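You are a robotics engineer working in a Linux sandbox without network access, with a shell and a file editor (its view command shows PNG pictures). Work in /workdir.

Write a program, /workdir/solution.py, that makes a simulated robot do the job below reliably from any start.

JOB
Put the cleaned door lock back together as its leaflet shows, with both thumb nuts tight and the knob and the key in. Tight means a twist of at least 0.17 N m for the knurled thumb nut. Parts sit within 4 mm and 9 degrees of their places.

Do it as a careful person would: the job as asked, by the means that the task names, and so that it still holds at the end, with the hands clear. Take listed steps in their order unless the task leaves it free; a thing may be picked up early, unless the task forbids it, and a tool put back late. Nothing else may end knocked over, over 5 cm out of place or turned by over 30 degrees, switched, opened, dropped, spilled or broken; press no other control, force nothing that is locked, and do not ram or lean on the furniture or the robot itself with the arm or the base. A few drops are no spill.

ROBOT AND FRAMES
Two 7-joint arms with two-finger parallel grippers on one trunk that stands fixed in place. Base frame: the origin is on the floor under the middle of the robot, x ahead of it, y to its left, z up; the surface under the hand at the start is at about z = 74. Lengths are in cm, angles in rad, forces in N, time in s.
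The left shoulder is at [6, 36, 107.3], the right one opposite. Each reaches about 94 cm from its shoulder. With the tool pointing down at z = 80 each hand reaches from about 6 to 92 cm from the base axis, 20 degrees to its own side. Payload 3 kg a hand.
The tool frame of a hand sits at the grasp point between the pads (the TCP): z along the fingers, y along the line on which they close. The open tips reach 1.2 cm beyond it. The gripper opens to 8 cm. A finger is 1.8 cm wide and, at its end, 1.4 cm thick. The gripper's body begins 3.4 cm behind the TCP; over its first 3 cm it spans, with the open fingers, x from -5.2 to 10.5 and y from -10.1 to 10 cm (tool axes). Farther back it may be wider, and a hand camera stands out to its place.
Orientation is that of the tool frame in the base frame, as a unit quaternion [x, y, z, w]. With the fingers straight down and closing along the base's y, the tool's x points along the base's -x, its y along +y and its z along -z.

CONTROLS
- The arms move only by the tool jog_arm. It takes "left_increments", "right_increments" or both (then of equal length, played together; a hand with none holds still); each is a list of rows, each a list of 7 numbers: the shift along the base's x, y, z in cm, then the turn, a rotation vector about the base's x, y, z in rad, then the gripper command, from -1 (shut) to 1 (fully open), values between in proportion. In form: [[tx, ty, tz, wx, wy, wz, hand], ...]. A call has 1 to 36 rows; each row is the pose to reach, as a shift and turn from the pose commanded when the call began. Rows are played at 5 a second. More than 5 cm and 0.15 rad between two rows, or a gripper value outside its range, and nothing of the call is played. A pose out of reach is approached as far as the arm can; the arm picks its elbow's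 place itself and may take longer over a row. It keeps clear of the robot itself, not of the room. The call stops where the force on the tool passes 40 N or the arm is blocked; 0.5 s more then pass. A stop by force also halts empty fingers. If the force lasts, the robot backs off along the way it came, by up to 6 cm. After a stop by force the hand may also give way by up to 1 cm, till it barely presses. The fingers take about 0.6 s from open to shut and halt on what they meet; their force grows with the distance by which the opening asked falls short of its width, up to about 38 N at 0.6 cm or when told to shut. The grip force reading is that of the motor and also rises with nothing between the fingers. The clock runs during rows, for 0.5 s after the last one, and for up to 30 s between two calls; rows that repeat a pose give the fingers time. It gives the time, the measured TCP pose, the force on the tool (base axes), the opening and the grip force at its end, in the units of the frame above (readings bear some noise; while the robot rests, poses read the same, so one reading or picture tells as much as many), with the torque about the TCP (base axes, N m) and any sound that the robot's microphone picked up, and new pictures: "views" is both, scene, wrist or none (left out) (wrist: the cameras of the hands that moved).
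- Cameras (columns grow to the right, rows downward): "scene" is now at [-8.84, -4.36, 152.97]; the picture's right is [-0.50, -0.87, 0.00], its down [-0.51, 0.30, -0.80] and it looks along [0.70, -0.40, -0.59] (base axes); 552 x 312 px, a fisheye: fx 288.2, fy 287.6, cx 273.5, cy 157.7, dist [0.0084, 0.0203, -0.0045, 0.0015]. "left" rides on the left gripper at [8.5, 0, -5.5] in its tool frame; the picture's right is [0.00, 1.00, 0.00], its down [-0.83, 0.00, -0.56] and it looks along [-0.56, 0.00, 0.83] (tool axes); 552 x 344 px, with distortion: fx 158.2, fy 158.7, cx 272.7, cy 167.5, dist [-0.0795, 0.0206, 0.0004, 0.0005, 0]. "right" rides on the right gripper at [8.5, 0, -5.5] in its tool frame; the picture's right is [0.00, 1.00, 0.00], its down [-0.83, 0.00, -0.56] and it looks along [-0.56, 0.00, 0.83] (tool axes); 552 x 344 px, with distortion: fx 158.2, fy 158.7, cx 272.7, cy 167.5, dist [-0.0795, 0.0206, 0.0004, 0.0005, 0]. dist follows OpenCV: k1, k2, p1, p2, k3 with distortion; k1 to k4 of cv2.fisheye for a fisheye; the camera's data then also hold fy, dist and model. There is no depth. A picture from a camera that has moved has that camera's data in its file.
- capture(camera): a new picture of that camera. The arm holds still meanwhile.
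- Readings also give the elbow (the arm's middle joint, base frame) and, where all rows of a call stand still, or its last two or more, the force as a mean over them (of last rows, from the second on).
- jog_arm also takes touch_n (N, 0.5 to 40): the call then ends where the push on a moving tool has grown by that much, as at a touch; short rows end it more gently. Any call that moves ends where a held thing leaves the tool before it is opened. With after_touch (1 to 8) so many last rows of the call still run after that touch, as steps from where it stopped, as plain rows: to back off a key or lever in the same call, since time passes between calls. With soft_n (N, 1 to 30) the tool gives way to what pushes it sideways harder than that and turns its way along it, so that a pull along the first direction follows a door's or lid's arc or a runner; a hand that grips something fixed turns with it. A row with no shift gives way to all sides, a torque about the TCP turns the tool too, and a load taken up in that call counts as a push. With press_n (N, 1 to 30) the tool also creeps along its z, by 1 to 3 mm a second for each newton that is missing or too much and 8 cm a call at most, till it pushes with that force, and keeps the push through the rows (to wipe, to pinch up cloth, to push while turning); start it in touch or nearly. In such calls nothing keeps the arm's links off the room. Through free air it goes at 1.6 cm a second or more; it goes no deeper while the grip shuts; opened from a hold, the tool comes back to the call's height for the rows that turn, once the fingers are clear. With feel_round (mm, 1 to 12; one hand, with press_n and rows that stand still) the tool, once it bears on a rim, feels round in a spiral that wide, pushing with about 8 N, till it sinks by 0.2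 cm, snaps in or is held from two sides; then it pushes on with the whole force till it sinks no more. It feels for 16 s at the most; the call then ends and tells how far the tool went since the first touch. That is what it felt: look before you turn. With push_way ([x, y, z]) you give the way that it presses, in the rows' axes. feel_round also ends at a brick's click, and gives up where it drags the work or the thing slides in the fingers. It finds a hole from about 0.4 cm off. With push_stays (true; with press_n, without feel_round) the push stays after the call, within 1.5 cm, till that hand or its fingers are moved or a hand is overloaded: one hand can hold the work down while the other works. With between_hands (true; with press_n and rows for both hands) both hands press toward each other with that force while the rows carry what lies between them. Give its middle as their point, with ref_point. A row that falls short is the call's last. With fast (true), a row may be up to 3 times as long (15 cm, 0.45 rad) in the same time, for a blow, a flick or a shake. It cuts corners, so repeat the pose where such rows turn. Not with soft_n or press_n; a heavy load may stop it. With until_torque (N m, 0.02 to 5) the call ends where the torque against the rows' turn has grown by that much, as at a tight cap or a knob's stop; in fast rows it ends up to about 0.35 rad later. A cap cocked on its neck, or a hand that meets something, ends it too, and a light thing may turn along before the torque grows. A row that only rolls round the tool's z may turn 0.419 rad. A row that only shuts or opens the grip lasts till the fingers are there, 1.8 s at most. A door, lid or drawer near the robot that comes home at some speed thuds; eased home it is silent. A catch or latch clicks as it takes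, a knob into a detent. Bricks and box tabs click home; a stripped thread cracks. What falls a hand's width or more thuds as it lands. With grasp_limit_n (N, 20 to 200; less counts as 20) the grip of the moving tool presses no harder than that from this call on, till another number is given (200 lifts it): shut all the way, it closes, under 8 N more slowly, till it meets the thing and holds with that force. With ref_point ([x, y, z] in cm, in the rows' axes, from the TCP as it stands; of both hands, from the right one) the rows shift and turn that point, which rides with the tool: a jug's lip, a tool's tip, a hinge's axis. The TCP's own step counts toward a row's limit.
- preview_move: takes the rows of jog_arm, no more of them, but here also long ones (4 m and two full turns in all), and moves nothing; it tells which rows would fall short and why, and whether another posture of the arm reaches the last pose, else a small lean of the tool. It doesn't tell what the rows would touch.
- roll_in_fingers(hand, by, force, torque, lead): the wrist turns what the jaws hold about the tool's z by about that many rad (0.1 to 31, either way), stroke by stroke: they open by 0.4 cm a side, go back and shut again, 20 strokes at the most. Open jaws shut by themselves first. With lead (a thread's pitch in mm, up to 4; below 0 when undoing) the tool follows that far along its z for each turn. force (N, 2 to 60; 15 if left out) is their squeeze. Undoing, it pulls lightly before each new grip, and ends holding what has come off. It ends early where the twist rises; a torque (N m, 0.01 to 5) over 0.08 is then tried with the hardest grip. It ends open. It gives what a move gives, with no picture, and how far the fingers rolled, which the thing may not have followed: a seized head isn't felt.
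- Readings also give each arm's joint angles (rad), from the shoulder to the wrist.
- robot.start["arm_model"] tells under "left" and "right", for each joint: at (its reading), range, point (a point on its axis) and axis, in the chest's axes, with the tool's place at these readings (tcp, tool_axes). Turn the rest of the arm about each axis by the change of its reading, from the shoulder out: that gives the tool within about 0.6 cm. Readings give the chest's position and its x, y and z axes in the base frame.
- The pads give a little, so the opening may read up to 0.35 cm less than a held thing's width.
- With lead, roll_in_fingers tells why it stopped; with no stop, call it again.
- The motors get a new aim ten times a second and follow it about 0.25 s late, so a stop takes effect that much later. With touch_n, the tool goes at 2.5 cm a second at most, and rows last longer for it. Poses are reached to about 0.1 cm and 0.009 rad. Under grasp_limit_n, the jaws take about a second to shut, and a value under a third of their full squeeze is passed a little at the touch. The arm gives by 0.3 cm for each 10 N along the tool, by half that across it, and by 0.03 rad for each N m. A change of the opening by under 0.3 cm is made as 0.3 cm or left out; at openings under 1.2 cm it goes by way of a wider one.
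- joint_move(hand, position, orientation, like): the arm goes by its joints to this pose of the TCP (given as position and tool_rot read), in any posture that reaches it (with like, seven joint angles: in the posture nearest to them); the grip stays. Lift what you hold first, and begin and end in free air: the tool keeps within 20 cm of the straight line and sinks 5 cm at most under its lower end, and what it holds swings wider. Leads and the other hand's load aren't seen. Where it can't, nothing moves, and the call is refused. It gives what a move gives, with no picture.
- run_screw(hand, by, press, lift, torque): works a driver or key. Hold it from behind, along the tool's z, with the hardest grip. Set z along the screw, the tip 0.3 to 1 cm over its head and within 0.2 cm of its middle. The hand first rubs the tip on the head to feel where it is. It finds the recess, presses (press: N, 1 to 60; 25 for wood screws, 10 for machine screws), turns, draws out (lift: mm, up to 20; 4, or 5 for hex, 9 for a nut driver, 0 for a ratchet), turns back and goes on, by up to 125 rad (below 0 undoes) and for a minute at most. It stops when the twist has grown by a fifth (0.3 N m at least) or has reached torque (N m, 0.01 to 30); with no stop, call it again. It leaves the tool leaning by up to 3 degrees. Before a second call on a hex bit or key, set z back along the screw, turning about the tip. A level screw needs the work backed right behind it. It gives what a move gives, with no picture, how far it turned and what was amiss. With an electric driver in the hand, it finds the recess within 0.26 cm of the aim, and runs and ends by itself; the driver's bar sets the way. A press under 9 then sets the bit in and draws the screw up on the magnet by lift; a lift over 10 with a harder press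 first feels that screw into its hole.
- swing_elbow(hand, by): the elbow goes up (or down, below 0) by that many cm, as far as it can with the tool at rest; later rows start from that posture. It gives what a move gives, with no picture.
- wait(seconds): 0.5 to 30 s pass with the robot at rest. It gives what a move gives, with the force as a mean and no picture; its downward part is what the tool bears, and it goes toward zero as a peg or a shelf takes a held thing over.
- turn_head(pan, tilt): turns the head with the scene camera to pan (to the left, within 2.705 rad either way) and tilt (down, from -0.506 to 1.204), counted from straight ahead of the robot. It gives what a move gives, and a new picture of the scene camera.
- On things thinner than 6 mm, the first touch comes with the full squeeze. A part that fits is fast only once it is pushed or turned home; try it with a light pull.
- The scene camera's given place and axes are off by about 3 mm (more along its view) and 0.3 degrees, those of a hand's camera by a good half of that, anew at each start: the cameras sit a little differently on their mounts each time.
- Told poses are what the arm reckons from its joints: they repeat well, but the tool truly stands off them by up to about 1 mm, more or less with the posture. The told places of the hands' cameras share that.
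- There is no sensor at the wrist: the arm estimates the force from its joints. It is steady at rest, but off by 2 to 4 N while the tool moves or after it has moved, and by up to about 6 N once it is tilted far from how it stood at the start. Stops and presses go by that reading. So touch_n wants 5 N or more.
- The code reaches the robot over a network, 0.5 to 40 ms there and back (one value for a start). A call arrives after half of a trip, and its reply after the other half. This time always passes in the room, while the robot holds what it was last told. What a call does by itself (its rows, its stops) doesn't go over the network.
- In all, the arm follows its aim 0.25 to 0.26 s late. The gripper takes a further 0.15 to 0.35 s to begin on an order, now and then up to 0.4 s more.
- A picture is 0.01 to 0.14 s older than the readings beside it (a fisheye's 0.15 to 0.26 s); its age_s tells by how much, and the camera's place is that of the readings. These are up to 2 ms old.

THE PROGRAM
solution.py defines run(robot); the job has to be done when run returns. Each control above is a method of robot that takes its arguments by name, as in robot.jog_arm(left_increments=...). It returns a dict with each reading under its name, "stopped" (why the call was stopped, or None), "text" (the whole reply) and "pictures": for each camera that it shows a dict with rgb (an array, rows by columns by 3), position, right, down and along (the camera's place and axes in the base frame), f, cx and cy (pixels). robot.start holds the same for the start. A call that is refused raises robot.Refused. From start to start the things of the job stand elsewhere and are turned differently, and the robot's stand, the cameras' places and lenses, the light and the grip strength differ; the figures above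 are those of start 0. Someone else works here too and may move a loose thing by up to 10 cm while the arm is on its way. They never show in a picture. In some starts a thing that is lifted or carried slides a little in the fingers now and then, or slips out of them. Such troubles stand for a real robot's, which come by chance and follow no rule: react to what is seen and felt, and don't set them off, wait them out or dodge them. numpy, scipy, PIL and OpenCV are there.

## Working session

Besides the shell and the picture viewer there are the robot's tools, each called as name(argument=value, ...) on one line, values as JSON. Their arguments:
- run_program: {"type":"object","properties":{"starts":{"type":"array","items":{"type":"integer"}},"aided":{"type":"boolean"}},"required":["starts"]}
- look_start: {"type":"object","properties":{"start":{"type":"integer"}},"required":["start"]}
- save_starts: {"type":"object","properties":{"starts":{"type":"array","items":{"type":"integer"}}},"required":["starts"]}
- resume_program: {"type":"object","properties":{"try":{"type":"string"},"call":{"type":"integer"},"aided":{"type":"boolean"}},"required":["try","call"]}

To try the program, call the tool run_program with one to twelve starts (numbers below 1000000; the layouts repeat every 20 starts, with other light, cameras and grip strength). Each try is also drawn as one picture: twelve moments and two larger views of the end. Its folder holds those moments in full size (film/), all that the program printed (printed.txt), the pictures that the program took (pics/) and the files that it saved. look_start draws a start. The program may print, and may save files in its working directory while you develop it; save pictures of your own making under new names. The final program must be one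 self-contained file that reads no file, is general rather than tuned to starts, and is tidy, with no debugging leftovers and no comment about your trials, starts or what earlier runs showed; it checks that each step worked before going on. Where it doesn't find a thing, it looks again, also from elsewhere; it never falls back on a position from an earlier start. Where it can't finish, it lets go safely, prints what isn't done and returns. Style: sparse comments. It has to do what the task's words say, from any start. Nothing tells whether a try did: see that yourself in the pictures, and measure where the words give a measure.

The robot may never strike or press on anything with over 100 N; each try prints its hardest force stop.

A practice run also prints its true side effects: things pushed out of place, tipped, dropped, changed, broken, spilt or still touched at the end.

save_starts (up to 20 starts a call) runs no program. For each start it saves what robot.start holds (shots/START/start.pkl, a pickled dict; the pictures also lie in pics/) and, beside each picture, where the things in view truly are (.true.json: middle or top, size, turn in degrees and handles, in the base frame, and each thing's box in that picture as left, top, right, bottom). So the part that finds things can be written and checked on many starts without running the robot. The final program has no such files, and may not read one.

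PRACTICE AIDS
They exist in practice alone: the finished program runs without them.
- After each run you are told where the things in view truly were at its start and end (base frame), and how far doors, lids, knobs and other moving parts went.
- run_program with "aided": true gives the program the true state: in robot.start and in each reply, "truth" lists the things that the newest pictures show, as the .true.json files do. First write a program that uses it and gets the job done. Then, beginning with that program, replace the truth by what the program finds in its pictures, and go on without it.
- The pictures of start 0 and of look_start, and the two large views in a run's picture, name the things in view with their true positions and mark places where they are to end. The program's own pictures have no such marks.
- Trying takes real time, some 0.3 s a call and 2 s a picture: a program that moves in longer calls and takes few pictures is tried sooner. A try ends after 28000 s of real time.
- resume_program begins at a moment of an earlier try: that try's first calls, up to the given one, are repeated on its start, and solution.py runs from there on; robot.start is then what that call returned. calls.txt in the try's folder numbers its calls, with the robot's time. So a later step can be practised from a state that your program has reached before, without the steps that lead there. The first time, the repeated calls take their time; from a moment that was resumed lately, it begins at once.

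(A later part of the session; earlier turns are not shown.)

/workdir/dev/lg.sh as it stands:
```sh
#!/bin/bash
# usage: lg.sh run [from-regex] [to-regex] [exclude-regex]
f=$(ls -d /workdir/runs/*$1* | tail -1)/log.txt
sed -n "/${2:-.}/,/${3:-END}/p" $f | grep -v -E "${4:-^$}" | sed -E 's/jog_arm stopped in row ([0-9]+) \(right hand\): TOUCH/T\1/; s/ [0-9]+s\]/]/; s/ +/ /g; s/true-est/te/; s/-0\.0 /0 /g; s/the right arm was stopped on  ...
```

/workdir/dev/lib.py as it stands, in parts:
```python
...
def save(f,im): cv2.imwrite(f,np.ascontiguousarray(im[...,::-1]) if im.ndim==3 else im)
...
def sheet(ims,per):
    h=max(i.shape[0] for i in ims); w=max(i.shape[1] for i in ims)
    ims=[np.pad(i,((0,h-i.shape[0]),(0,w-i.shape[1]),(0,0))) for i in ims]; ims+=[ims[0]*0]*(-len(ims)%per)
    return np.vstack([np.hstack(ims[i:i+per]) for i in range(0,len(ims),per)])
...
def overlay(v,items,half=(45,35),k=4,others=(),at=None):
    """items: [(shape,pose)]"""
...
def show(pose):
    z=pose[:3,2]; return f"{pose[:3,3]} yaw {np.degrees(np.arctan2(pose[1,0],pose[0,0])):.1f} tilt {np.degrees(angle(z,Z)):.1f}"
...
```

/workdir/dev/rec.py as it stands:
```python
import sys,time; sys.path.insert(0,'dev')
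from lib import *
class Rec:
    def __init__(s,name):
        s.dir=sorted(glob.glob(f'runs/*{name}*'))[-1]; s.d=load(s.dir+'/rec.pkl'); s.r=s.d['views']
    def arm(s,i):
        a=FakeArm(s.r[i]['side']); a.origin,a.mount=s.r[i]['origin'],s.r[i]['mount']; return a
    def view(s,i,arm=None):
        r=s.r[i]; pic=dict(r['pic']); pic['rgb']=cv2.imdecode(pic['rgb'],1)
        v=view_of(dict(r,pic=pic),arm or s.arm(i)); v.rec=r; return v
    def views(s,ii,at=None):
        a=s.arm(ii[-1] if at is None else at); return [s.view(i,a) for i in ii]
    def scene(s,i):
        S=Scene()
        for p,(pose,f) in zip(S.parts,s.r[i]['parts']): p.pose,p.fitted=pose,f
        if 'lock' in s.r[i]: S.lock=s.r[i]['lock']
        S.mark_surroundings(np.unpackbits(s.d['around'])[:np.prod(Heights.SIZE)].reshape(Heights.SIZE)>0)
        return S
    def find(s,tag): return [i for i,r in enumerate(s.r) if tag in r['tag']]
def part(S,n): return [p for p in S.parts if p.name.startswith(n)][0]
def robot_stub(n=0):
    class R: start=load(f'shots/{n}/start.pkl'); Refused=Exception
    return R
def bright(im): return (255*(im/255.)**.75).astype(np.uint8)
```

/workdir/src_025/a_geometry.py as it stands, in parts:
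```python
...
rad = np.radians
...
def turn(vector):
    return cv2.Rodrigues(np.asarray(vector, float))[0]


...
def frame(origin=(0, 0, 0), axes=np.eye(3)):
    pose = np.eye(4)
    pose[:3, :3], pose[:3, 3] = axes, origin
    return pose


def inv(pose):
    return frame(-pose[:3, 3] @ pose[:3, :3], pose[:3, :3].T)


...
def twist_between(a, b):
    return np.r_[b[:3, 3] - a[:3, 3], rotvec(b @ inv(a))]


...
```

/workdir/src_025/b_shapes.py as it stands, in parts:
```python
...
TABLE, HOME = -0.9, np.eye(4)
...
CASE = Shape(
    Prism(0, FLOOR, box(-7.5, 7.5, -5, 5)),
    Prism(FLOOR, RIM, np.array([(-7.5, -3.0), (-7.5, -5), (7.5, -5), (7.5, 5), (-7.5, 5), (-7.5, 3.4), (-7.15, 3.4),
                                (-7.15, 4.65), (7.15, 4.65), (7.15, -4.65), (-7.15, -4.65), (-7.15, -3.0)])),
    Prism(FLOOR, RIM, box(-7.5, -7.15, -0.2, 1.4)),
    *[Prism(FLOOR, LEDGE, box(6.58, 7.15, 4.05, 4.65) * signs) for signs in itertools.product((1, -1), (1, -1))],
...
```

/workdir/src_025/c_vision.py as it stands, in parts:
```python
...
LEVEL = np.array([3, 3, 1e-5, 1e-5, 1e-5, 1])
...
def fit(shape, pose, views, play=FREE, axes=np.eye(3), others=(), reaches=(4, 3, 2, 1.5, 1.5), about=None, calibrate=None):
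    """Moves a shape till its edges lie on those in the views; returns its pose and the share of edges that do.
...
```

```bash
cd /workdir && grep -h "calibrate" runs/025_start*/log.txt runs/024_start*/log.txt | cut -c1-150; W=200 bash dev/lg.sh 025_start82 . "verify v30"; cat dev/crop.py
```

```text
[25 56s] calibrate right origin [48.02 -6.45 74.84] yaw -90.2 tilt 0.0 mount [.01 .04 .08](0 0 0) (9s)
[26 57s] calibrate right origin [47.89 -6.54 74.91] yaw -90.3 tilt 0.0 mount [-.07 .14 -.26](0 0 0) (9s)
[25 56s] calibrate right origin [47.96 -6.32 74.96] yaw -89.7 tilt 0.0 mount [.01 .09 -.02](0 0 0) (9s)
[25 56s] calibrate right origin [48.08 -6.58 74.89] yaw -90.2 tilt 0.0 mount [.09 -.02 -.17](0 0 0) (9s)
[26 57s] calibrate right origin [48.09 -6.5  74.88] yaw -89.9 tilt 0.0 mount [0 -.14 -.03](0 0 0) (9s)
[25 57s] calibrate right origin [43.06 -6.52 74.89] yaw -89.9 tilt 0.0 mount [-.25 -.06 -.18](0 0 0) (9s)
[25 56s] calibrate right origin [48.01 -6.4  74.96] yaw -89.6 tilt 0.0 mount [-.13 -.16 -.02](0 0 0) (9s)
[26 59s] calibrate right origin [48.08 -6.42 74.9 ] yaw -89.9 tilt 0.0 mount [.06 -.04 .43](0 0 0) (9s)
[26 58s] calibrate right origin [48.01 -6.43 74.91] yaw -89.9 tilt 0.0 mount [.07 -.14 -.05](0 0 0) (9s)
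[26 57s] calibrate right origin [42.94 -6.51 74.9 ] yaw -90.2 tilt 0.0 mount [-.09 .13 -.02](0 0 0) (7s)
[26 56s] calibrate right origin [47.99 -6.42 74.88] yaw -90.1 tilt 0.0 mount [-.11 -.04 -.19](0 0 0) (7s)
[26 54s] calibrate right origin [48.02 -6.46 74.9 ] yaw -90.1 tilt 0.0 mount [-.15 .03 .23](0 0 0) (7s)
[227 406s] calibrate left origin [47.94 -6.54 74.9 ] yaw -90.0 tilt 0.0 mount [-.30 -.24 -.14](0 0 0) 
[25 56s] calibrate right origin [48.09 -6.47 74.88] yaw -89.9 tilt 0.0 mount [-.02 .06 .09](0 0 0) (7s)
[643 1440s] calibrate left origin [48.04 -6.34 74.88] yaw -90.3 tilt 0.0 mount [.03 -.16 -.06](0 0 0) 
[26 56s] calibrate right origin [48.03 -6.6  74.88] yaw -90.1 tilt 0.0 mount [.23 .07 -.24](0 0 0) (7s)
[26 56s] calibrate right origin [47.96 -6.43 74.88] yaw -90.1 tilt 0.0 mount [-.17 .02 .10](0 0 0) (7s)
[264 458s] calibrate left origin [47.92 -6.5  74.88] yaw -90.0 tilt 0.0 mount [-.07 -.03 -.20](0 0 0) 
[26 56s] calibrate right origin [48.1  -6.38 74.92] yaw -90.1 tilt 0.0 mount [.08 .14 -.33](0 0 0) (6s)
[25 54s] calibrate right origin [47.91 -6.62 74.83] yaw -90.0 tilt 0.0 mount [.03 .01 .07](0 0 0) (6s)
[26 55s] calibrate right origin [48.13 -6.52 74.91] yaw -90.0 tilt 0.0 mount [-.07 .08 .03](0 0 0) (7s)
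[0] /workdir/runs/025_start82
[25] ! T11
[25] calibrate right origin [47.96 -6.32 74.96] yaw -89.7 tilt 0.0 mount [.01 .09 -.02](0 0 0) (9s)
[46] survey dea:0.92@-21,-5 bra:1.09@15,-6 cop:1.08@15,-12 lat:0.97@-3,-13 fol:0.87@11,-18 spr:0.56@23,-17 cov:1.12@-18,6 fir:0.85@-11,-3 sec:0.83@22,11 key:0.70@23,3 kno:0.83@-4,9 (53s)
[52] inspect v16 dead bolt 0.91 [-21.27 -5.4 -0. ] yaw -93.3 tilt 0.0 te [ 0.12 0.15 -0.04] yaw -93 tilt 0 
[52] next_move right knob cost 0.0 open 6.2 lean 0 -> [14.8 3.2 0.3] yaw 0.0 tilt 0.0 
[60] inspect v19 knob 0.75 [-3.78 8.82 0. ] yaw 91.2 tilt 0.0 te [ 0.2 0.04 -0.1 ] yaw -90 tilt 0 
[60] next_move right knob cost 0.0 open 6.2 lean 0 -> [14.8 3.2 0.3] yaw 0.0 tilt 0.0 
[66] grip knob v22 0.36 w 4.28/4.4 F 24.7 hold [.06 0 .03] 
[68] check_hold v23 0.34/0.38 [.02 -.01 0](0 0 0) 
[72] check_hold v24 0.33/0.42 [.06 .01 0](0 0 0) 
[74] check_hold v25 0.34/0.44 [.06 0 0](0 0 0) 
[77] step down 0.12 F [.30 -.20 3.50] 
[77] insert knob short -0.00 camera yaw 240 
[79] next_move right dead bolt cost 1.8 open 3.1 lean 0 -> lock 
[86] grip dead bolt v26 0.64 w 2.59/2.56 F 24.8 hold [.01 0 -.04] 
[88] check_hold v27 0.51/0.58 [-.03 .01 -.02](0 0 0) 
[92] check_hold v28 0.40/0.46 [-.06 -.02 -.03](0 0 0) 
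[92] check_case 1:0.38 [-.05 .07 0](0 0 0) 
[94] check_hold v29 0.38/0.47 [-.05 -.01 -.04](0 0 0) 
[94] check_case 1:0.33 [-.03 .02 0](0 0 0) 
[100] step down 0.11 F [.40 -.20 .30] 
[100] insert dead bolt short -0.00 camera yaw 360 
[109] verify v30 dea ok 0.50/0.50[-.04 .02 0](0 0 0) te [ 0.06 0.03 -0.04] yaw 0 tilt 0 lock 0.33 [.04 .11 0](0 0 0) case te [.14 -.07] 0 
 others (8s)
[117] inspect v33 brass lever 1.19 [15.08 -6.06 1. ] yaw -0.2 tilt 0.0 te [ 0.08 0.02 -0.03] yaw 0 tilt 0 
[117] next_move right brass lever cost 1.0 open 7.6 lean 0 -> lock 
[123] grip brass lever v36 0.62 w 5.69/5.76 F 25.0 hold [.06 0 .03] 
[125] check_hold v37 0.43/0.46 [-.01 0 0](0 0 0) 
[129] check_hold v38 0.41/0.57 [-.03 .01 0](0 0 0) 
[129] check_case 1:0.43 [-.01 -.02 0](0 0 0) 
[131] check_hold v39 0.43/0.53 [-.04 -.01 0](0 0 0) 
[131] check_case 1:0.40 [.04 .03 0](0 0 0) 
[133] step down 0.20 F [-1.80 -1.70 4.80] 
[133] insert brass lever short 0.08 camera yaw 270 
[142] verify v40 bra ok 0.56/0.57[-.01 0 0](0 0 0) te [ 0.18 0.11 -0.04] yaw 0 tilt 0 lock 0.40 [-.10 .05 0](0 0 0) case te [.07 0] 0 
 others dea ok 0.45/0.45[-.03 0 0](0 0 0) (8s)
[148] inspect v43 copper lever 1.19 [ 15.08 -12.05 1. ] yaw -0.3 tilt 0.0 te [ 0.05 0.01 -0.03] yaw 0 tilt 0 
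[148] next_move right copper lever cost 0.0 open 4.4 lean 0 -> lock 
[155] grip copper lever v46 0.66 w 2.48/2.56 F 24.7 hold [.08 0 .02] 
[157] check_hold v47 0.50/0.58 [.01 -.01 0](0 0 0) 
[160] check_hold v48 0.44/0.44 [.02 .01 0](0 0 0) 
[160] check_case 1:0.39 [-.06 .07 0](0 0 0) 
[162] check_hold v49 0.35/0.42 [.05 0 0](0 0 0) 
[162] check_case 2:0.31 [-.01 .03 0](0 0 0) 
[165] step down 0.24 F [-.60 -1.20 4.40] 
[165] insert copper lever short 0.12 camera yaw 0 
[174] verify v50 cop ok 0.43/0.47[-.01 -.04 0](0 0 -1) te [ 0.11 0.03 -0.01] yaw 0 tilt 0 lock 0.37 [-.13 .15 0](0 0 0) case te [.10 -.10] 0 
 others dea ok 0.42/0.44[-.02 .01 0](0 0 0) bra ok 0.45/0.60[-.02 .07 0](0 0 -1) (8s)
[180] inspect v53 latch 1.01 [ -3.44 -13.13 -0. ] yaw 67.1 tilt 0.0 te [ 0.15 -0. -0.03] yaw 67 tilt 0 
[180] next_move right latch cost 0.0 open 2.6 lean 0 -> lock 
[186] grip latch v56 0.46 w 0.76/0.8 F 25.5 hold [.01 0 0] 
[188] check_hold v57 0.26/0.31 [-.01 -.03 0](0 0 0) 
[192] check_hold v58 0.30/0.56 [.01 0 .54](0 4 0) SLID 
[192] check_case 1:0.41 [-.01 -.04 0](0 0 0) 
[194] check_hold v59 0.57/0.58 [-.01 -.01 0](0 0 0) 
[194] check_case 1:0.41 [.01 -.01 0](0 0 0) 
[199] step down 0.20 F [.20 .10 2.40] 
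[199] insert latch short 0.08 camera yaw 360 
[208] verify v60 lat ok 0.46/0.47[.02 .03 0](0 0 0) te [ 0.21 -0.04 -0.04] yaw 0 tilt 0 lock 0.28 [-.19 .17 0](0 0 0) case te [.17 -.03] 0 
 others dea ok 0.43/0.44[-.03 .02 0](0 0 0) bra BAD 0.38/0.54[-.09 .10 .32](2 1 0) cop ok 0.47/0.56[-.03 .04 0](0 0 0) (8s)
[216] inspect v63 follower 0.85 [ 11.26 -17.86 0. ] yaw -53.3 tilt 0.0 te [ 0.22 -0.06 -0.05] yaw 126 tilt 0 
[216] next_move right follower cost 0.0 open 3.4 lean 0 -> lock 
[224] grip follower v66 0.53 w 1.58/1.64 F 24.9 hold [-.02 0 -.03] 
[226] check_hold v67 0.53/0.53 [-.02 0 0](0 0 0) 
[228] ! jog_arm stopped in row 13 (right hand): the held thing left the tool
[228] insert TROUBLE WAY: stopped in row 13 (right hand): the held thing left the tool
[232] recover 
[234] swing_to q3 1.0->0.0 
[240] inspect v68 follower 0.10 [ 7.6 -2.59 -0. ] yaw 118.2 tilt 0.0 te [-1.24 -0.5 2.05] yaw 159 tilt 38 
[246] inspect v68 follower 0.16 [ 7.35 -2.27 1.66] yaw -174.6 tilt 174.0 te [-0.94 -0.76 1.96] yaw 159 tilt 38 
[246] inspect v68 follower ASTRAY 0.76 [ 6.71 -3.15 2.17] yaw 160.4 tilt 39.8 te [0.16 0.05 0.06] yaw 159 tilt 38 (7s)
[246] next_move right follower cost 1.5 open 3.4 lean 14 -> [ 6. -11. 0.03] yaw 150.0 tilt 0.0 
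[252] grip TROUBLE the grip on the follower failed
[254] recover 
[261] inspect v75 follower 0.42 [ 6.72 -3.11 2.27] yaw 163.9 tilt 38.7 te [ 0.14 -0.01 -0.04] yaw 162 tilt 35 
[267] inspect v75 follower 0.38 [ 6.7 -3.12 2.2 ] yaw 163.3 tilt 38.1 te [0.15 0.02 0.01] yaw 162 tilt 35 
[267] inspect v75 follower ASTRAY 0.78 [ 6.79 -3.13 2.27] yaw 166.3 tilt 39.7 te [ 0.08 0.04 -0.03] yaw 162 tilt 35 (7s)
[267] next_move right follower cost 2.4 open 3.4 lean 13 -> [ 6. -11. 0.03] yaw 180.0 tilt 0.0 
[274] grip follower v81 0.54 w 1.58/1.64 F 24.9 hold [-.04 0 .10] 
[276] check_hold v82 0.16/0.26 [-.02 -.01 0](0 0 0) 
[278] ! jog_arm stopped in row 15 (right hand): the held thing left the tool
[282] recover 
[288] inspect v83 follower 0.93 [ 3.74 -8.88 0. ] yaw 173.1 tilt 0.0 te [ 0.19 -0.09 -0.05] yaw -6 tilt 0 
[288] next_move right follower cost 0.0 open 3.4 lean 0 -> lock 
[294] grip follower v86 0.51 w 1.58/1.64 F 25.8 hold [.01 0 .04] 
[296] check_hold v87 0.46/0.51 [-.04 0 0](0 0 0) 
[300] check_hold v88 0.23/0.28 [-.03 0 0](0 0 0) 
[300] check_case 2:0.44 [-.01 -.26 0](0 0 -1) 
[302] check_hold v89 0.22/0.32 [-.04 -.01 0](0 0 0) 
[302] check_case 1:0.47 [-.01 -.01 0](0 0 0) 
[307] step down 0.37 F [-1.70 .30 8.30] 
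[307] insert follower short 0.25 camera yaw 74 
[316] verify v90 fol ok 0.41/0.42[.02 0 0](0 0 2) te [ 0.2 -0.06 -0.05] yaw 177 tilt 0 lock 0.33 [-.18 .04 0](0 0 -1) case te [.25 .01] -1 
 others dea ok 0.42/0.43[.01 .01 0](0 0 0) bra BAD 0.35/0.50[.05 -.02 .45](-8 3 -1) cop ok 0.40/0.51[.04 0 .13](-6 1 -1) lat ok 0.45/0.52[.06 .05 0](0 0 0) (9s)
[324] inspect v93 spring 0.66 [ 23.04 -16.65 -0.09] yaw -87.0 tilt 1.2 te [ 0.06 -0.13 0.03] yaw -86 tilt 0 
[324] draw_latch look False [.06 .05 0](0 0 0) 
[324] next_move right spring cost 2.7 open 4.8 lean 5 -> [ 6. -14. 0.01] yaw -120.0 tilt 0.0 
[328] grip TROUBLE the spring isn't where it was
[330] recover 
[336] swing_to q3 1.5->0.0 
[342] inspect v97 spring 0.67 [ 23.03 -16.86 -0.17] yaw -84.0 tilt 0.3 te [0.05 0.08 0.11] yaw -86 tilt 0 
[342] draw_latch look False [.06 .05 0](0 0 0) 
[342] next_move right spring cost 5.0 open 4.8 lean 5 -> [ 6. -14. 0.01] yaw -120.0 tilt 0.0 
[346] grip TROUBLE the spring isn't where it was
[348] recover 
[354] swing_to q3 1.5->0.0 
[361] inspect v101 spring 0.66 [ 22.98 -16.84 -0. ] yaw -84.1 tilt 0.0 te [ 0.1 0.05 -0.06] yaw -86 tilt 0 
[361] draw_latch look False [.06 .05 0](0 0 0) 
[361] next_move right spring cost 3.1 open 4.0 lean 16 -> [ 6. -14. 0.01] yaw -150.0 tilt 0.0 
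[366] grip TROUBLE the spring isn't where it was
[368] recover 
[374] swing_to q3 -1.0->0 
[378] inspect v105 spring 0.68 [ 22.98 -16.72 -0. ] yaw -85.3 tilt 0.0 te [ 0.11 -0.06 -0.06] yaw -86 tilt 0 
[378] draw_latch look False [.06 .05 0](0 0 0) 
[378] next_move right spring cost 4.7 open 4.8 lean 17 -> [ 6. -14. 0.01] yaw 150.0 tilt 0.0 
[384] grip spring v108 0.18 w 2.92/3.0 F 25.3 hold [.01 0 .04] 
[386] check_hold TROUBLE the spring is not in the fingers as it was taken
[386] lift TROUBLE the spring is not in the fingers as it was taken
[391] step down 0.04 F [.70 0 .60] 
[395] recover 
[404] inspect v110 spring 0.61 [ 5.78 -13.95 -0. ] yaw -179.5 tilt 0.0 te [ 0.32 -0.04 -0.06] yaw -1 tilt 0 
[404] draw_latch look False [.06 .05 0](0 0 0) 
[404] next_move right spring cost 1.2 open 3.0 lean 0 -> lock 
[410] grip spring v113 0.29 w 1.08/1.16 F 25.3 hold [.01 0 .04] 
[412] check_hold TROUBLE the spring has slid in the fingers
[412] lift TROUBLE the spring has slid in the fingers
[417] step down 0.02 F [-.10 -.20 1.10] 
[421] recover 
[430] inspect v115 spring 0.62 [ 5.85 -13.99 -0. ] yaw -89.6 tilt 0.0 te [ 0.25 0. -0.06] yaw 90 tilt 0 
[436] verify v118 lat ok 0.46/0.47[.03 .02 0](0 0 0) te [ 0.22 -0.04 -0.04] yaw -1 tilt 0 lock 0.27 [-.16 .03 0](0 0 -1) case te [.24 .01] -1 
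 others dea ok 0.43/0.46[0 -.02 0](0 0 -1) bra ok 0.51/0.65[.01 -.04 0](0 0 1) cop BAD 0.45/0.57[0 -.01 .07](-7 1 0) fol ok 0.40/0.40[.02 .02 0](0 0 2) (9s)
[436] draw_latch look True [.03 .02 0](0 0 0) (9s)
[436] next_move right spring cost 1.2 open 3.0 lean 0 -> lock 
[440] grip TROUBLE the spring isn't where it was
[442] recover 
[444] swing_to q3 -0.7->0.0 
[450] inspect v122 spring 0.57 [ 5.97 -14.04 -0. ] yaw -83.0 tilt 0.0 te [ 0.13 0.05 -0.06] yaw 90 tilt 0 
[456] verify v125 lat ok 0.43/0.43[.06 .06 0](0 0 0) te [ 0.14 -0.01 -0.04] yaw -1 tilt 0 lock 0.29 [-.10 -.04 0](0 0 -1) case te [.18 .08] -1 
 others dea ok 0.45/0.45[-.01 0 0](0 0 0) bra ok 0.45/0.54[0 -.05 .26](-5 2 -2) cop ok 0.42/0.51[.01 -.01 .13](0 0 0) fol ok 0.40/0.41[.02 -.01 0](0 0 2) (8s)
[456] draw_latch look True [.06 .06 0](0 0 0) (8s)
[456] next_move right spring cost 1.2 open 3.0 lean 0 -> lock 
[459] grip TROUBLE the spring isn't where it was
[461] recover 
[463] swing_to q3 0.8->0.0 
[471] inspect v129 spring 0.60 [ 5.83 -14. -0. ] yaw 90.2 tilt 0.0 te [ 0.27 0.01 -0.06] yaw 90 tilt 0 
[477] verify v132 lat ok 0.47/0.48[.04 .02 0](0 0 0) te [ 0.21 -0.05 -0.04] yaw -1 tilt 0 lock 0.28 [-.15 .04 0](0 0 -1) case te [.23 0] -1 
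 others dea ok 0.43/0.44[0 -.01 0](0 0 0) bra ok 0.45/0.59[-.01 -.04 0](0 0 1) cop BAD 0.43/0.57[0 -.01 .05](-8 0 0) fol ok 0.42/0.41[.04 0 0](0 0 2) (9s)
[477] draw_latch look True [.04 .02 0](0 0 0) (9s)
[477] next_move right spring cost 3.1 open 3.0 lean 0 -> lock 
[483] grip spring v135 0.29 w 1.08/1.16 F 25.4 hold [-.02 0 .05] 
[485] check_hold v136 0.22/0.32 [0 0 0](0 0 0) 
[490] check_hold v137 0.30/0.43 [.01 0 0](0 0 0) 
[490] check_case 2:0.36 [.05 -.19 0](0 0 0) 
[492] check_hold v138 0.23/0.47 [0 0 0](0 0 0) 
[492] check_case 1:0.33 [0 0 0](0 0 0) 
[498] step touch 0.29 F [.10 -1.00 -.10] 
[498] insert spring short 0.17 camera yaw 180 
[508] verify v139 spr ok 0.35/0.40[-.04 -.02 .18](0 6 2) te [ 0.28 0.05 -0.24] yaw -180 tilt 0 lock 0.28 [-.18 .05 0](0 0 -1) case te [.26 .10] 0 
 others dea ok 0.37/0.38[0 -.04 0](0 0 -1) bra ok 0.45/0.52[.04 0 .27](-1 1 1) cop BAD 0.39/0.52[-.01 0 .12](-7 1 -1) lat ok 0.40/0.46[.03 .05 .09](0 0 0) fol ok 0.42/0.43[-.01 .03 0](0 0 -2) (8s)
[514] inspect v142 cover 1.00 [-18.1 6.64 1. ] yaw 0.0 tilt 0.0 te [ 0.31 0. -0.06] yaw 0 tilt 0 
[514] next_move right cover cost 0.0 open 4.6 lean 0 -> lock 
[520] grip cover v145 0.70 w 2.70/2.78 F 25.1 hold [-.02 0 .03] 
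[522] check_hold v146 0.58/0.59 [-.01 .04 -.02](0 0 0) 
[525] check_hold v147 0.48/0.51 [.06 .02 -.02](0 0 0) 
[525] check_case 1:0.49 [.04 .05 0](0 0 0) 
[527] check_hold v148 0.38/0.39 [.08 .01 -.01](0 0 0) 
[527] check_case 1:0.35 [.03 -.01 0](0 0 0) 
[530] step touch 0.87 F [.30 -.30 -3.50] 
[531] ! jog_arm the right tool went since the first touch: [-0.2, 0.37, -0.02] stops so far: 1, the hardest at 40 N stopped in row 2 (right hand): the force on the tool passed its limit at 40 N (the r
[531] feel_in True [-.42 -.22 -.79](0 0 0) F [.10 -.20 -3.60] 
[532] step down 0.09 F [-.50 -.60 -1.20] 
[533] rock None [.01 .08 -.02](0 0 0) F [-2.70 -.70 4.10] 
[533] insert cover short -0.04 camera yaw 314 
[542] verify v149 cov BAD 0.23/0.30[-.30 .06 .12](0 1 0) te [ 0.13 0. -0.16] yaw 0 tilt 0 lock 0.34 [-.15 -.12 0](0 0 0) case te [-.18 .06] 0 
 others dea BAD 0.58/0.63[-.33 .02 0](0 0 0) bra BAD 0.66/0.93[.09 -.17 0](0 0 -35) cop BAD 0.00/0.00[0 0 0](0 0 0) lat ok 0.53/0.54[-.22 -.06 0](0 0 -1) fol BAD 0.30/0.49[.23 -.26 .48](2 -27 6) spr o
[548] swing_to q3 -0.9->0 
[550] inspect v152 cover 0.39 [-0.45 -0.08 2.43] yaw -0.4 tilt 0.0 te [ 0.12 0.03 -0.39] yaw 0 tilt 0 
[556] inspect v152 cover 0.33 [-0.51 -0.08 2.43] yaw -0.3 tilt 0.0 te [ 0.18 0.03 -0.39] yaw 0 tilt 0 
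[556] inspect v152 cover ASTRAY 0.56 [-0.54 -0.08 2.42] yaw -0.4 tilt 0.0 te [ 0.22 0.03 -0.38] yaw 0 tilt 0 (12s)
[577] survey cov:0.21@-18,6 fir:0.91@22,11 sec:0.85@-11,-3 key:0.67@23,3 kno:0.97@15,3 (22s)
[584] inspect v167 cover 0.20 [-18.08 6.92 1. ] yaw 0.1 tilt 0.0 te [17.75 -6.98 1.04] yaw 0 tilt 0 
[590] inspect v167 cover 0.19 [-18.19 6.6 1. ] yaw 0 tilt 0.0 te [17.86 -6.65 1.04] yaw 0 tilt 0 
[590] inspect v167 cover ASTRAY 0.20 [-17.72 6.06 1.24] yaw 4.8 tilt 5.0 te [17.37 -6.17 0.8 ] yaw 0 tilt 0 (11s)
[609] survey cov:0.22@16,18 fir:0.89@22,11 sec:0.78@-11,-3 key:0.70@23,3 kno:0.92@15,3 (22s)
[615] inspect v182 cover 0.41 [-0.44 -0.09 2.43] yaw -0.4 tilt 0.0 te [ 0.11 0.04 -0.39] yaw 0 tilt 0 
[621] inspect v182 cover 0.25 [-0.47 -0.1 2.04] yaw -0.2 tilt 0.0 te [0.15 0.05 0. ] yaw 0 tilt 0 
[621] inspect v182 cover ASTRAY 0.53 [-0.45 -0.09 2.41] yaw -0.3 tilt 0.0 te [ 0.13 0.04 -0.37] yaw 0 tilt 0 (14s)
[640] survey cov:0.23@18,20 fir:0.80@22,11 sec:0.77@-11,-3 key:0.69@23,3 kno:1.03@15,3 (24s)
[651] inspect v197 cover 0.22 [16.34 20.86 -0.9 ] yaw -176.8 tilt 0.0 te [-16.67 -20.92 2.94] yaw 0 tilt 0 
[662] ! jog_arm stops so far: 2, the hardest at 40 N stopped in row 4 (right hand): the force on the tool passed its limit at 40 N (the readings are from after the stop)
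[662] recover 
[675] inspect v202 cover 0.17 [16.42 22.05 -0.38] yaw -178.4 tilt 0.0 te [-16.75 -22.1 2.42] yaw 0 tilt 0 
[684] inspect v202 cover 0.15 [16.86 22.02 -0.9 ] yaw 175.6 tilt 0.0 te [-17.19 -22.07 2.94] yaw 0 tilt 0 
[684] inspect v202 cover ASTRAY 0.20 [16.6 22.36 -0.52] yaw -175.5 tilt 0.0 te [-16.92 -22.41 2.56] yaw 0 tilt 0 (13s)
[704] survey cov:0.18@15,19 fir:0.92@22,11 sec:0.89@-11,-3 key:0.65@23,3 kno:1.00@15,3 (28s)
[716] inspect v217 cover 0.17 [15.41 22.02 -0.08] yaw -120.3 tilt 0.0 te [-15.73 -22.07 2.12] yaw 0 tilt 0 
[727] inspect v217 cover 0.13 [15.45 21.75 -0. ] yaw -126.0 tilt 0.0 te [-15.78 -21.81 2.04] yaw 0 tilt 0 
[727] inspect v217 cover ASTRAY 0.17 [14.46 26.12 -0.51] yaw 21.2 tilt 0.0 te [-14.79 -26.18 2.55] yaw 0 tilt 0 (12s)
[746] survey cov:0.20@-18,7 fir:0.90@22,11 sec:0.85@-11,-3 key:0.73@23,3 kno:1.04@15,3 (29s)
[752] inspect v232 cover 0.35 [-0.47 -0.08 2.73] yaw -0.4 tilt 179.8 te [0.15 0.02 0.71] yaw 0 tilt 0 
[758] inspect v232 cover 0.27 [-0.54 0. 2.07] yaw -0.4 tilt 0.0 te [ 0.21 -0.06 -0.03] yaw 0 tilt 0 
[758] inspect v232 cover ASTRAY 0.55 [-0.56 -0.07 2.44] yaw -0.4 tilt 0.0 te [ 0.23 0.02 -0.4 ] yaw 0 tilt 0 (16s)
[779] survey cov:0.15@3,19 fir:0.81@22,11 sec:0.76@-11,-3 key:0.71@23,3 kno:1.04@15,3 (27s)
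[790] inspect v247 cover 0.15 [ 1.79 21.06 0.52] yaw -76.2 tilt 0.0 te [ -2.11 -21.12 1.52] yaw 0 tilt 0 
[799] inspect v247 cover 0.19 [ 1.84 21.17 1.24] yaw -83.5 tilt 170.6 te [ -2.27 -21.27 2.19] yaw 0 tilt 0 
[799] inspect v247 cover ASTRAY 0.17 [ 1.29 21.26 0.41] yaw -81.5 tilt 14.3 te [ -1.44 -21.34 1.65] yaw 0 tilt 0 (12s)
[818] survey cov:0.25@3,20 fir:0.91@22,11 sec:0.88@-11,-3 key:0.66@23,3 kno:1.04@15,3 (30s)
[828] inspect v262 cover 0.12 [ 3.43 23.27 1.19] yaw 18.1 tilt 170.2 te [ -3.85 -23.26 2.24] yaw 0 tilt 0 
[834] inspect v262 cover 0.22 [ 2.27 20.61 0.47] yaw 89.9 tilt 176.5 te [ -2.59 -20.71 2.97] yaw 0 tilt 0 
[834] inspect v262 cover ASTRAY 0.19 [-0.71 24.19 0.34] yaw 115.3 tilt 0.0 te [ 0.38 -24.24 1.7 ] yaw 0 tilt 0 (11s)
[852] survey cov:0.20@-18,7 fir:0.88@22,11 sec:0.84@-11,-3 key:0.71@23,3 kno:1.06@15,3 (29s)
[859] inspect v277 cover 0.19 [-18.04 6.62 1. ] yaw 0.1 tilt 0.0 te [17.72 -6.68 1.04] yaw 0 tilt 0 
[865] inspect v277 cover 0.21 [-17.83 6.71 1.37] yaw 0.0 tilt 0.0 te [17.5 -6.76 0.67] yaw 0 tilt 0 
[865] inspect v277 cover ASTRAY 0.19 [-17.8 6.38 1.39] yaw 0.8 tilt 0.0 te [17.47 -6.43 0.65] yaw 0 tilt 0 (16s)
[884] survey cov:0.10@-14,-23 fir:0.83@22,11 sec:0.75@-11,-3 key:0.70@23,3 kno:1.03@15,3 (28s)
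[884] recover 
[890] inspect v292 cover 0.17 [-14.85 -24.07 -0.83] yaw 0.0 tilt 1.2 te [14.52 24. 2.87] yaw 0 tilt 0 
[896] swing_to q3 1.0->0.1 
[898] inspect v292 cover 0.08 [-12.42 -25.19 0. ] yaw 166.9 tilt 0.0 te [12.1 25.14 2.04] yaw 0 tilt 0 
[898] inspect v292 cover ASTRAY 0.22 [-14.45 -29.11 -0.9 ] yaw 25.9 tilt 0.0 te [14.13 29.06 2.94] yaw 0 tilt 0 (13s)
[907] swing_to q3 -0.7->0.0 
[919] survey cov:0.16@-0,19 fir:0.90@22,11 sec:0.87@-11,-3 key:0.62@23,3 kno:0.85@15,3 (32s)
[930] inspect v307 cover 0.15 [-1.8 21.62 0.58] yaw -126.0 tilt 0.0 te [ 1.48 -21.67 1.46] yaw 0 tilt 0 
[938] inspect v307 cover 0.16 [-0.58 21.26 1.45] yaw -94.2 tilt 173.3 te [ 0.34 -21.33 1.98] yaw 0 tilt 0 
[938] inspect v307 cover ASTRAY 0.15 [ 0.85 25.2 -0.9 ] yaw 129.2 tilt 0.0 te [ -1.17 -25.25 2.94] yaw 0 tilt 0 (11s)
[957] survey cov:0.11@14,20 fir:0.85@22,11 sec:0.83@-11,-3 key:0.70@23,3 kno:0.94@15,3 (30s)
[963] inspect v322 cover 0.34 [-0.09 -0.09 2.73] yaw -0.5 tilt 179.5 te [-0.23 0.03 0.71] yaw 0 tilt 0 
[969] inspect v322 cover 0.28 [-0.13 -0.13 2.73] yaw -0.3 tilt 179.2 te [-0.19 0.07 0.71] yaw 0 tilt 0 
[969] inspect v322 cover ASTRAY 0.56 [-0.53 -0.08 2.44] yaw -0.4 tilt 0.0 te [ 0.21 0.03 -0.4 ] yaw 0 tilt 0 (17s)
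[988] survey cov:0.10@-17,8 fir:0.86@22,11 sec:0.78@-11,-3 key:0.70@23,3 kno:1.06@15,3 (28s)
[994] inspect v337 cover 0.19 [-17.98 5.86 1. ] yaw 0.0 tilt 0.0 te [17.66 -5.91 1.04] yaw 0 tilt 0 
[1000] inspect v337 cover 0.19 [-17.97 6.62 1. ] yaw -0.2 tilt 0.0 te [17.64 -6.67 1.04] yaw 0 tilt 0 
[1000] inspect v337 cover ASTRAY 0.19 [-17.7 6.79 1.37] yaw 0.1 tilt 0.0 te [17.37 -6.85 0.67] yaw 0 tilt 0 (16s)
[1019] survey cov:0.16@19,19 fir:0.91@22,11 sec:0.88@-11,-3 key:0.66@23,3 kno:0.83@15,3 (31s)
[1028] inspect v352 cover 0.15 [17.63 21.39 0.49] yaw -52.4 tilt 0.0 te [-17.95 -21.45 1.55] yaw 0 tilt 0 
[1037] inspect v352 cover 0.15 [17.38 21.65 0.29] yaw -54.3 tilt 0.0 te [-17.7 -21.71 1.75] yaw 0 tilt 0 
[1037] inspect v352 cover ASTRAY 0.18 [16.78 24.95 -0.5 ] yaw -154.6 tilt 0.0 te [-17.1 -25. 2.54] yaw 0 tilt 0 (12s)
[1056] survey cov:0.53@15,-24 fir:0.93@22,11 sec:0.82@-11,-3 key:0.72@23,3 kno:0.92@15,3 (28s)
[1065] inspect v367 cover 0.32 [ 16.76 -24.05 -0.48] yaw 0.0 tilt 0.0 te [-17.08 23.99 2.52] yaw 0 tilt 0 
[1077] inspect v367 cover 0.20 [ 14.42 -24.1 -0.8 ] yaw -0.2 tilt 1.5 te [-14.74 24.03 2.84] yaw 0 tilt 0 
[1077] inspect v367 cover ASTRAY 0.20 [ 14.29 -29.95 -0.31] yaw -16.5 tilt 0.0 te [-14.61 29.9 2.35] yaw 0 tilt 0 (13s)
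[1097] survey cov:0.23@2,20 fir:0.82@22,11 sec:0.78@-11,-3 key:0.71@23,3 kno:0.89@15,3 (31s)
[1097] recover 
[1106] inspect v382 cover 0.07 [ 2.35 22.49 -0.57] yaw -175.3 tilt 0.0 te [ -2.68 -22.54 2.61] yaw 0 tilt 0 
[1113] inspect v382 cover 0.24 [ 0.84 20.62 0.49] yaw 90.0 tilt 176.1 te [ -1.17 -20.72 2.95] yaw 0 tilt 0 
[1113] inspect v382 cover ASTRAY 0.21 [ 1.64 20.64 -0.26] yaw -90.1 tilt 0.0 te [ -1.96 -20.69 2.3 ] yaw 0 tilt 0 (11s)
[1131] survey cov:0.20@-18,7 fir:0.92@22,11 sec:0.89@-11,-3 key:0.66@23,3 kno:0.84@15,3 (31s)
[1138] inspect v397 cover 0.19 [-18.05 6.98 1. ] yaw 0 tilt 0.0 te [17.73 -7.03 1.04] yaw 0 tilt 0 
[1144] inspect v397 cover 0.20 [-18.18 6.88 1. ] yaw 0 tilt 0.0 te [17.85 -6.93 1.04] yaw 0 tilt 0 
[1144] inspect v397 cover ASTRAY 0.19 [-17.74 6.27 1.42] yaw 2.2 tilt 0.0 te [17.42 -6.32 0.62] yaw 0 tilt 0 (15s)
[1163] survey cov:0.03@0,19 fir:0.90@22,11 sec:0.80@-11,-3 key:0.74@23,3 kno:1.06@15,3 (29s)
[1169] inspect v412 cover 0.35 [-0.43 -0.08 2.74] yaw -0.5 tilt 179.5 te [0.11 0.02 0.7 ] yaw 0 tilt 0 
[1175] inspect v412 cover 0.25 [-0.18 -0.13 2.74] yaw -0.5 tilt 178.8 te [-0.15 0.07 0.7 ] yaw 0 tilt 0 
[1175] inspect v412 cover ASTRAY 0.55 [-0.53 -0.07 2.43] yaw -0.5 tilt 0.0 te [ 0.21 0.02 -0.39] yaw 0 tilt 0 (17s)
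[1194] survey cov:0.14@12,-28 fir:0.84@22,11 sec:0.77@-11,-3 key:0.71@23,3 kno:0.88@15,3 (30s)
[1201] inspect v427 cover 0.34 [ 9.33 -26.99 -0.9 ] yaw 180.0 tilt 0.0 te [-9.65 26.93 2.94] yaw 0 tilt 0 
[1209] inspect v427 cover 0.07 [ 11.72 -27.71 -0.36] yaw -131.4 tilt 0.0 te [-12.04 27.66 2.4 ] yaw 0 tilt 0 
[1209] inspect v427 cover ASTRAY 0.24 [ 14.19 -31.78 -0.55] yaw 31.6 tilt 0.0 te [-14.51 31.73 2.59] yaw 0 tilt 0 (11s)
[1229] survey cov:0.17@-0,20 fir:0.94@22,11 sec:0.85@-11,-3 key:0.64@23,3 kno:1.08@15,3 (29s)
[1237] inspect v442 cover 0.20 [-1.9 20.64 -0.29] yaw -90.2 tilt 0.0 te [ 1.58 -20.69 2.33] yaw 0 tilt 0 
[1247] inspect v442 cover 0.10 [ 0.45 20.58 3.91] yaw 143.0 tilt 104.0 te [ -0.37 -20.08 -1. ] yaw 0 tilt 0 
[1247] inspect v442 cover ASTRAY 0.15 [ 0.81 26.74 0.25] yaw 60.9 tilt 0.0 te [ -1.13 -26.79 1.79] yaw 0 tilt 0 (10s)
[1266] survey cov:0.20@-18,7 fir:0.90@22,11 sec:0.85@-11,-3 key:0.73@23,3 kno:1.06@15,3 (30s)
[1273] inspect v457 cover 0.19 [-18.01 6.57 1. ] yaw -0.1 tilt 0.0 te [17.69 -6.62 1.04] yaw 0 tilt 0 
[1279] inspect v457 cover 0.20 [-17.83 6.72 1.35] yaw -0.1 tilt 0.0 te [17.51 -6.77 0.69] yaw 0 tilt 0 
[1279] inspect v457 cover ASTRAY 0.20 [-17.68 6.08 1.24] yaw 4.9 tilt 5.6 te [17.34 -6.2 0.8 ] yaw 0 tilt 0 (16s)
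[1300] survey cov:0.13@1,19 fir:0.78@-11,-3 sec:0.82@22,11 key:0.70@23,3 kno:1.05@15,3 (29s)
[1300] recover 
[1309] inspect v472 cover 0.10 [ 0.77 18.37 0.52] yaw 130.5 tilt 0.0 te [ -1.1 -18.43 1.52] yaw 0 tilt 0 
[1317] inspect v472 cover 0.14 [ 1.59 21.36 1.91] yaw -83.7 tilt 163.6 te [ -2.12 -21.42 1.51] yaw 0 tilt 0 
[1317] inspect v472 cover ASTRAY 0.15 [-0.8 24.64 0.07] yaw 118.6 tilt 0.0 te [ 0.48 -24.69 1.97] yaw 0 tilt 0 (12s)
[1336] survey cov:0.11@18,-24 fir:0.91@22,11 sec:0.86@-11,-3 key:0.68@23,3 kno:0.91@15,3 (30s)
[1348] inspect v487 cover 0.09 [ 17.29 -26.37 0.43] yaw -23.8 tilt 177.9 te [-17.62 26.34 3.01] yaw 0 tilt 0 
[1358] inspect v487 cover 0.08 [ 16.87 -24.78 -0. ] yaw 24.6 tilt 0.0 te [-17.2 24.73 2.04] yaw 0 tilt 0 
[1358] inspect v487 cover ASTRAY 0.29 [ 23.78 -26.61 -0.4 ] yaw -89.9 tilt 0.0 te [-24.1 26.56 2.44] yaw 0 tilt 0 (11s)
[1360] swing_to q3 -0.6->0.5 
[1378] survey cov:0.42@16,-24 fir:0.90@22,11 sec:0.86@-11,-3 key:0.72@23,3 kno:1.11@15,3 (29s)
[1384] inspect v502 cover 0.41 [-0.43 -0.11 2.72] yaw -0.4 tilt 179.4 te [0.11 0.05 0.72] yaw 0 tilt 0 
[1388] swing_to q3 1.1->0.0 
[1392] inspect v502 cover 0.26 [-0.12 -0.13 2.73] yaw -0.4 tilt 179.2 te [-0.21 0.07 0.71] yaw 0 tilt 0 
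[1392] inspect v502 cover ASTRAY 0.53 [-0.19 -0.11 2.45] yaw -0.4 tilt 0.0 te [-0.13 0.05 -0.41] yaw 0 tilt 0 (16s)
[1413] survey cov:0.20@1,20 fir:0.79@22,11 sec:0.71@-11,-3 key:0.68@23,3 kno:1.03@15,3 (29s)
[1422] inspect v517 cover 0.09 [-1.84 22.01 -0.12] yaw -124.4 tilt 0.0 te [ 1.52 -22.06 2.16] yaw 0 tilt 0 
[1429] inspect v517 cover 0.20 [ 0.48 20.64 0.47] yaw 90.1 tilt 176.7 te [ -0.8 -20.74 2.97] yaw 0 tilt 0 
[1429] inspect v517 cover ASTRAY 0.20 [ 0.39 25.44 -0.62] yaw 137.3 tilt 0.0 te [ -0.72 -25.5 2.66] yaw 0 tilt 0 (10s)
[1447] survey cov:0.20@-18,6 fir:0.92@22,11 sec:0.89@-11,-3 key:0.68@23,3 kno:1.02@15,3 (31s)
[1451] Traceback (most recent call last):
 File "solution.py", line 2034, in run
 try: _run(_Robot(robot))
 ~~~~^^^^^^^^^^^^^^^
 File "solution.py", line 1922, in run
 fitter.install(scene.loose[0])
 ~~~~~~~~~~~~~~^^^^^^^^^^^^^^^^
 File "solution.py", line 1899, in install
 self.advance(part)
 ~~~~~~~~~~~~^^^^^^
 File "solution.py", line 1881, in advance
 self.find(other)
 ~~~~~~~~~^^^^^^^
 File "solution.py", line 1517, in find
 views = self.look_round(spot, whole, taken)
 File "solution.py", line 1485, in look_round
 views.append(self.arm.look())
 ~~~~~~~~~~~~~^^
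 File "solution.py", line 1972, in _l
 v=_look(s); F=_ST['F']
 File "solution.py", line 803, in look
 return View(self.order("capture", camera=self.side)["pictures"][self.side], self)
 ~~~~~~~~~~^^^^^^^^^^^^^^^^^^^^^^^^^^^^^
 File "solution.py", line 717, in order
 return getattr(self.robot, control)(**arguments)
 ~~~~~~~~~~~~~~~~~~~~~~~~~~~~^^^^^^^^^^^^^
 File "solution.py", line 1948, in call
 assert time.time()-_T0<_CAP,'time cap'
 ^^^^^^^^^^^^^^^^^^^^
AssertionError: time cap
[1451] END real 4500 cpu 1482 {'jog_arm': 2405, 'joint_move': 40, 'capture': 317}
from rec import *
# usage: crop.py run k half_w half_h per idx[@x,y,z]... ; default centre = tool point
R=Rec(sys.argv[1]); k=float(sys.argv[2]); w,h,per=map(int,sys.argv[3:6]); ims=[]
for a in sys.argv[6:]:
    i,*at=a.split('@'); v=R.view(int(i)); p=np.array(eval(at[0]),float) if at else apply(v.tool,[0,0,1.2])
    m=np.clip(v.project(p),[w,h],[551-w,343-h]); im=bright(up(cv2.getRectSubPix(v.rgb,(2*w,2*h),tuple(map(float,m))),k)).copy(); cv2.putText(im,i,(3,14),0,.5,(255,0,0),1); ims.append(im)
save('tmp/a.png',sheet(ims,per))
```

```bash
cd /workdir && cat > dev/t82.py <<'EOF'
from rec import *
R=Rec('025_start82'); ims=[]
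for i in (1,3,5,30,31,32):
    v=R.view(i,R.arm(33)); S=R.scene(33); L=S.lock if i>10 else HOME
    ims.append(overlay(v,[(CASE,L)],half=(130,90),k=2))
    print(i,R.r[i]['tag'],round(fit(CASE,L,[v],LEVEL/100,reaches=(1.5,))[1],2), v.focal, v.lens)
save('tmp/a.png',sheet(ims,3))
EOF
python dev/t82.py
```

```text
1 /calibrate 0.45 [158.2 158.7] [-0.08   0.021  0.     0.001  0.   ]
3 /calibrate 0.49 [158.2 158.7] [-0.08   0.021  0.     0.001  0.   ]
5 /calibrate 0.43 [158.2 158.7] [-0.08   0.021  0.     0.001  0.   ]
30 /verify 0.42 [158.2 158.7] [-0.08   0.021  0.     0.001  0.   ]
31 /verify 0.42 [158.2 158.7] [-0.08   0.021  0.     0.001  0.   ]
32 /verify 0.4 [158.2 158.7] [-0.08   0.021  0.     0.001  0.   ]
```

View /workdir/tmp/a.png

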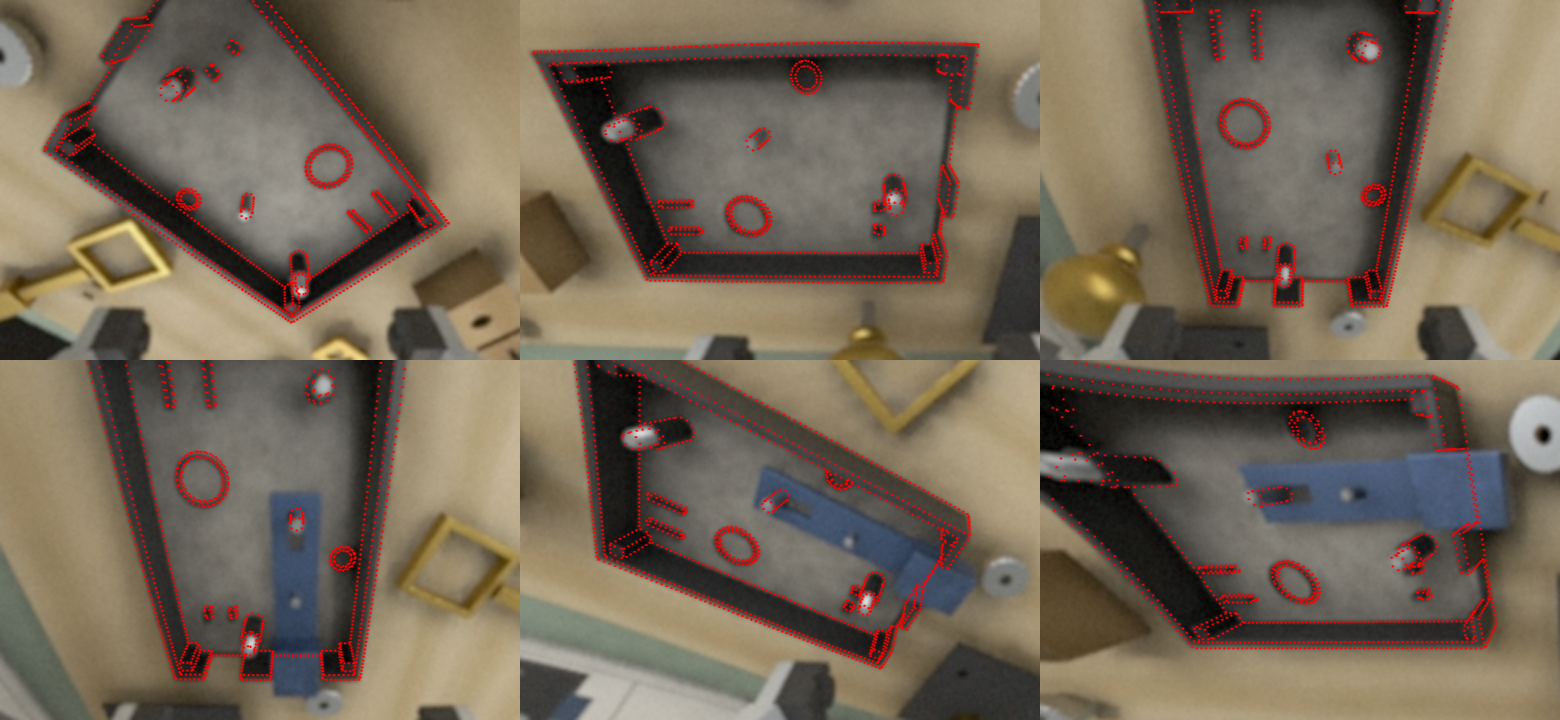

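```bash
cd /workdir && cat > dev/t82b.py <<'EOF'
from rec import *
def true_lock(r,origin):
    c=[t for t in r['truth'] if 'case' in t['name'] and 'size' in t][0]
    return inv(origin)@frame((*c['centre'][:2],origin[2,3]),turn(Z*rad(c['yaw'])))
for name in sys.argv[1:]:
    R=Rec(name); ii=[i for i in R.find('calibrate') if R.r[i]['side']=='right']; A=R.arm(ii[-1]+1); V=[R.view(i,A) for i in ii]; m0=A.mount.copy()
    print(name,ii,'as is',[round(fit(CASE,HOME,[v],LEVEL/1000,reaches=(1.5,))[1],2) for v in V], 'each',[ (lambda r:(r[0][:2,3].round(2).tolist(),round(r[1],2)))(fit(CASE,HOME,[v],LEVEL,reaches=(2,1.5,1.5))) for v in V])
    rng=np.random.default_rng(0); res=[]
    for k in range(10):
        A.mount=m0@frame(rng.normal(size=3)*.15*(k>0)); p,s=fit(CASE,HOME,V,LEVEL,reaches=(3,2,1.5,1.5),calibrate=A); t=twist_between(HOME,A.mount); res.append((round(s,3),p[:2,3].round(2),t[:3].round(2),np.degrees(t[3:]).round(2)))
    for r in sorted(res,key=lambda r:-r[0])[::2]: print('  ',*r)
    print('   m0',twist_between(HOME,m0)[:3].round(2),np.degrees(twist_between(HOME,m0)[3:]).round(2),'true lock',show(true_lock(R.r[ii[-1]],A.origin)))
EOF
python dev/t82b.py 025_start82 025_start89
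```

```text
025_start82 [1, 2, 3, 4, 5, 6] as is [0.39, 0.3, 0.43, 0.45, 0.34, 0.34] each [([-0.04, -0.06], 0.47), ([0.01, -0.09], 0.48), ([0.07, 0.0], 0.51), ([0.03, 0.0], 0.47), ([-0.0, 0.07], 0.46), ([-0.05, 0.06], 0.46)]
   0.463 [-0.01 -0.  ] [ 0.08  0.09 -0.02] [ 0.11  0.26 -0.27]
   0.463 [-0.01 -0.  ] [ 0.08  0.09 -0.01] [ 0.14  0.26 -0.27]
   0.463 [-0. -0.] [ 0.09  0.08 -0.02] [ 0.09  0.25 -0.27]
   0.462 [-0. -0.] [ 0.08  0.09 -0.01] [ 0.13  0.26 -0.26]
   0.447 [-0.01 -0.01] [ 0.08  0.09 -0.  ] [ 0.17  0.23 -0.29]
   m0 [ 0.01  0.09 -0.02] [ 0.09  0.26 -0.27] true lock [0.177 0.043 0.   ] yaw -0.3 tilt 0.0
025_start89 [1, 2, 3, 4, 5, 6] as is [0.62, 0.64, 0.62, 0.57, 0.61, 0.65] each [([0.02, 0.01], 0.63), ([-0.02, -0.01], 0.66), ([0.0, 0.01], 0.62), ([-0.03, 0.0], 0.59), ([0.01, -0.0], 0.61), ([0.01, -0.02], 0.66)]
   0.616 [0. 0.] [-0.   -0.14 -0.03] [-0.17  0.09 -0.23]
   0.615 [0. 0.] [-0.   -0.14 -0.03] [-0.18  0.09 -0.23]
   0.615 [0. 0.] [-0.01 -0.14 -0.03] [-0.18  0.1  -0.23]
   0.615 [0. 0.] [-0.   -0.14 -0.03] [-0.18  0.09 -0.22]
   0.614 [0. 0.] [-0.   -0.14 -0.03] [-0.18  0.09 -0.22]
   m0 [ 0.   -0.14 -0.03] [-0.18  0.09 -0.23] true lock [ 0.003 -0.088  0.   ] yaw -0.1 tilt 0.0
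```

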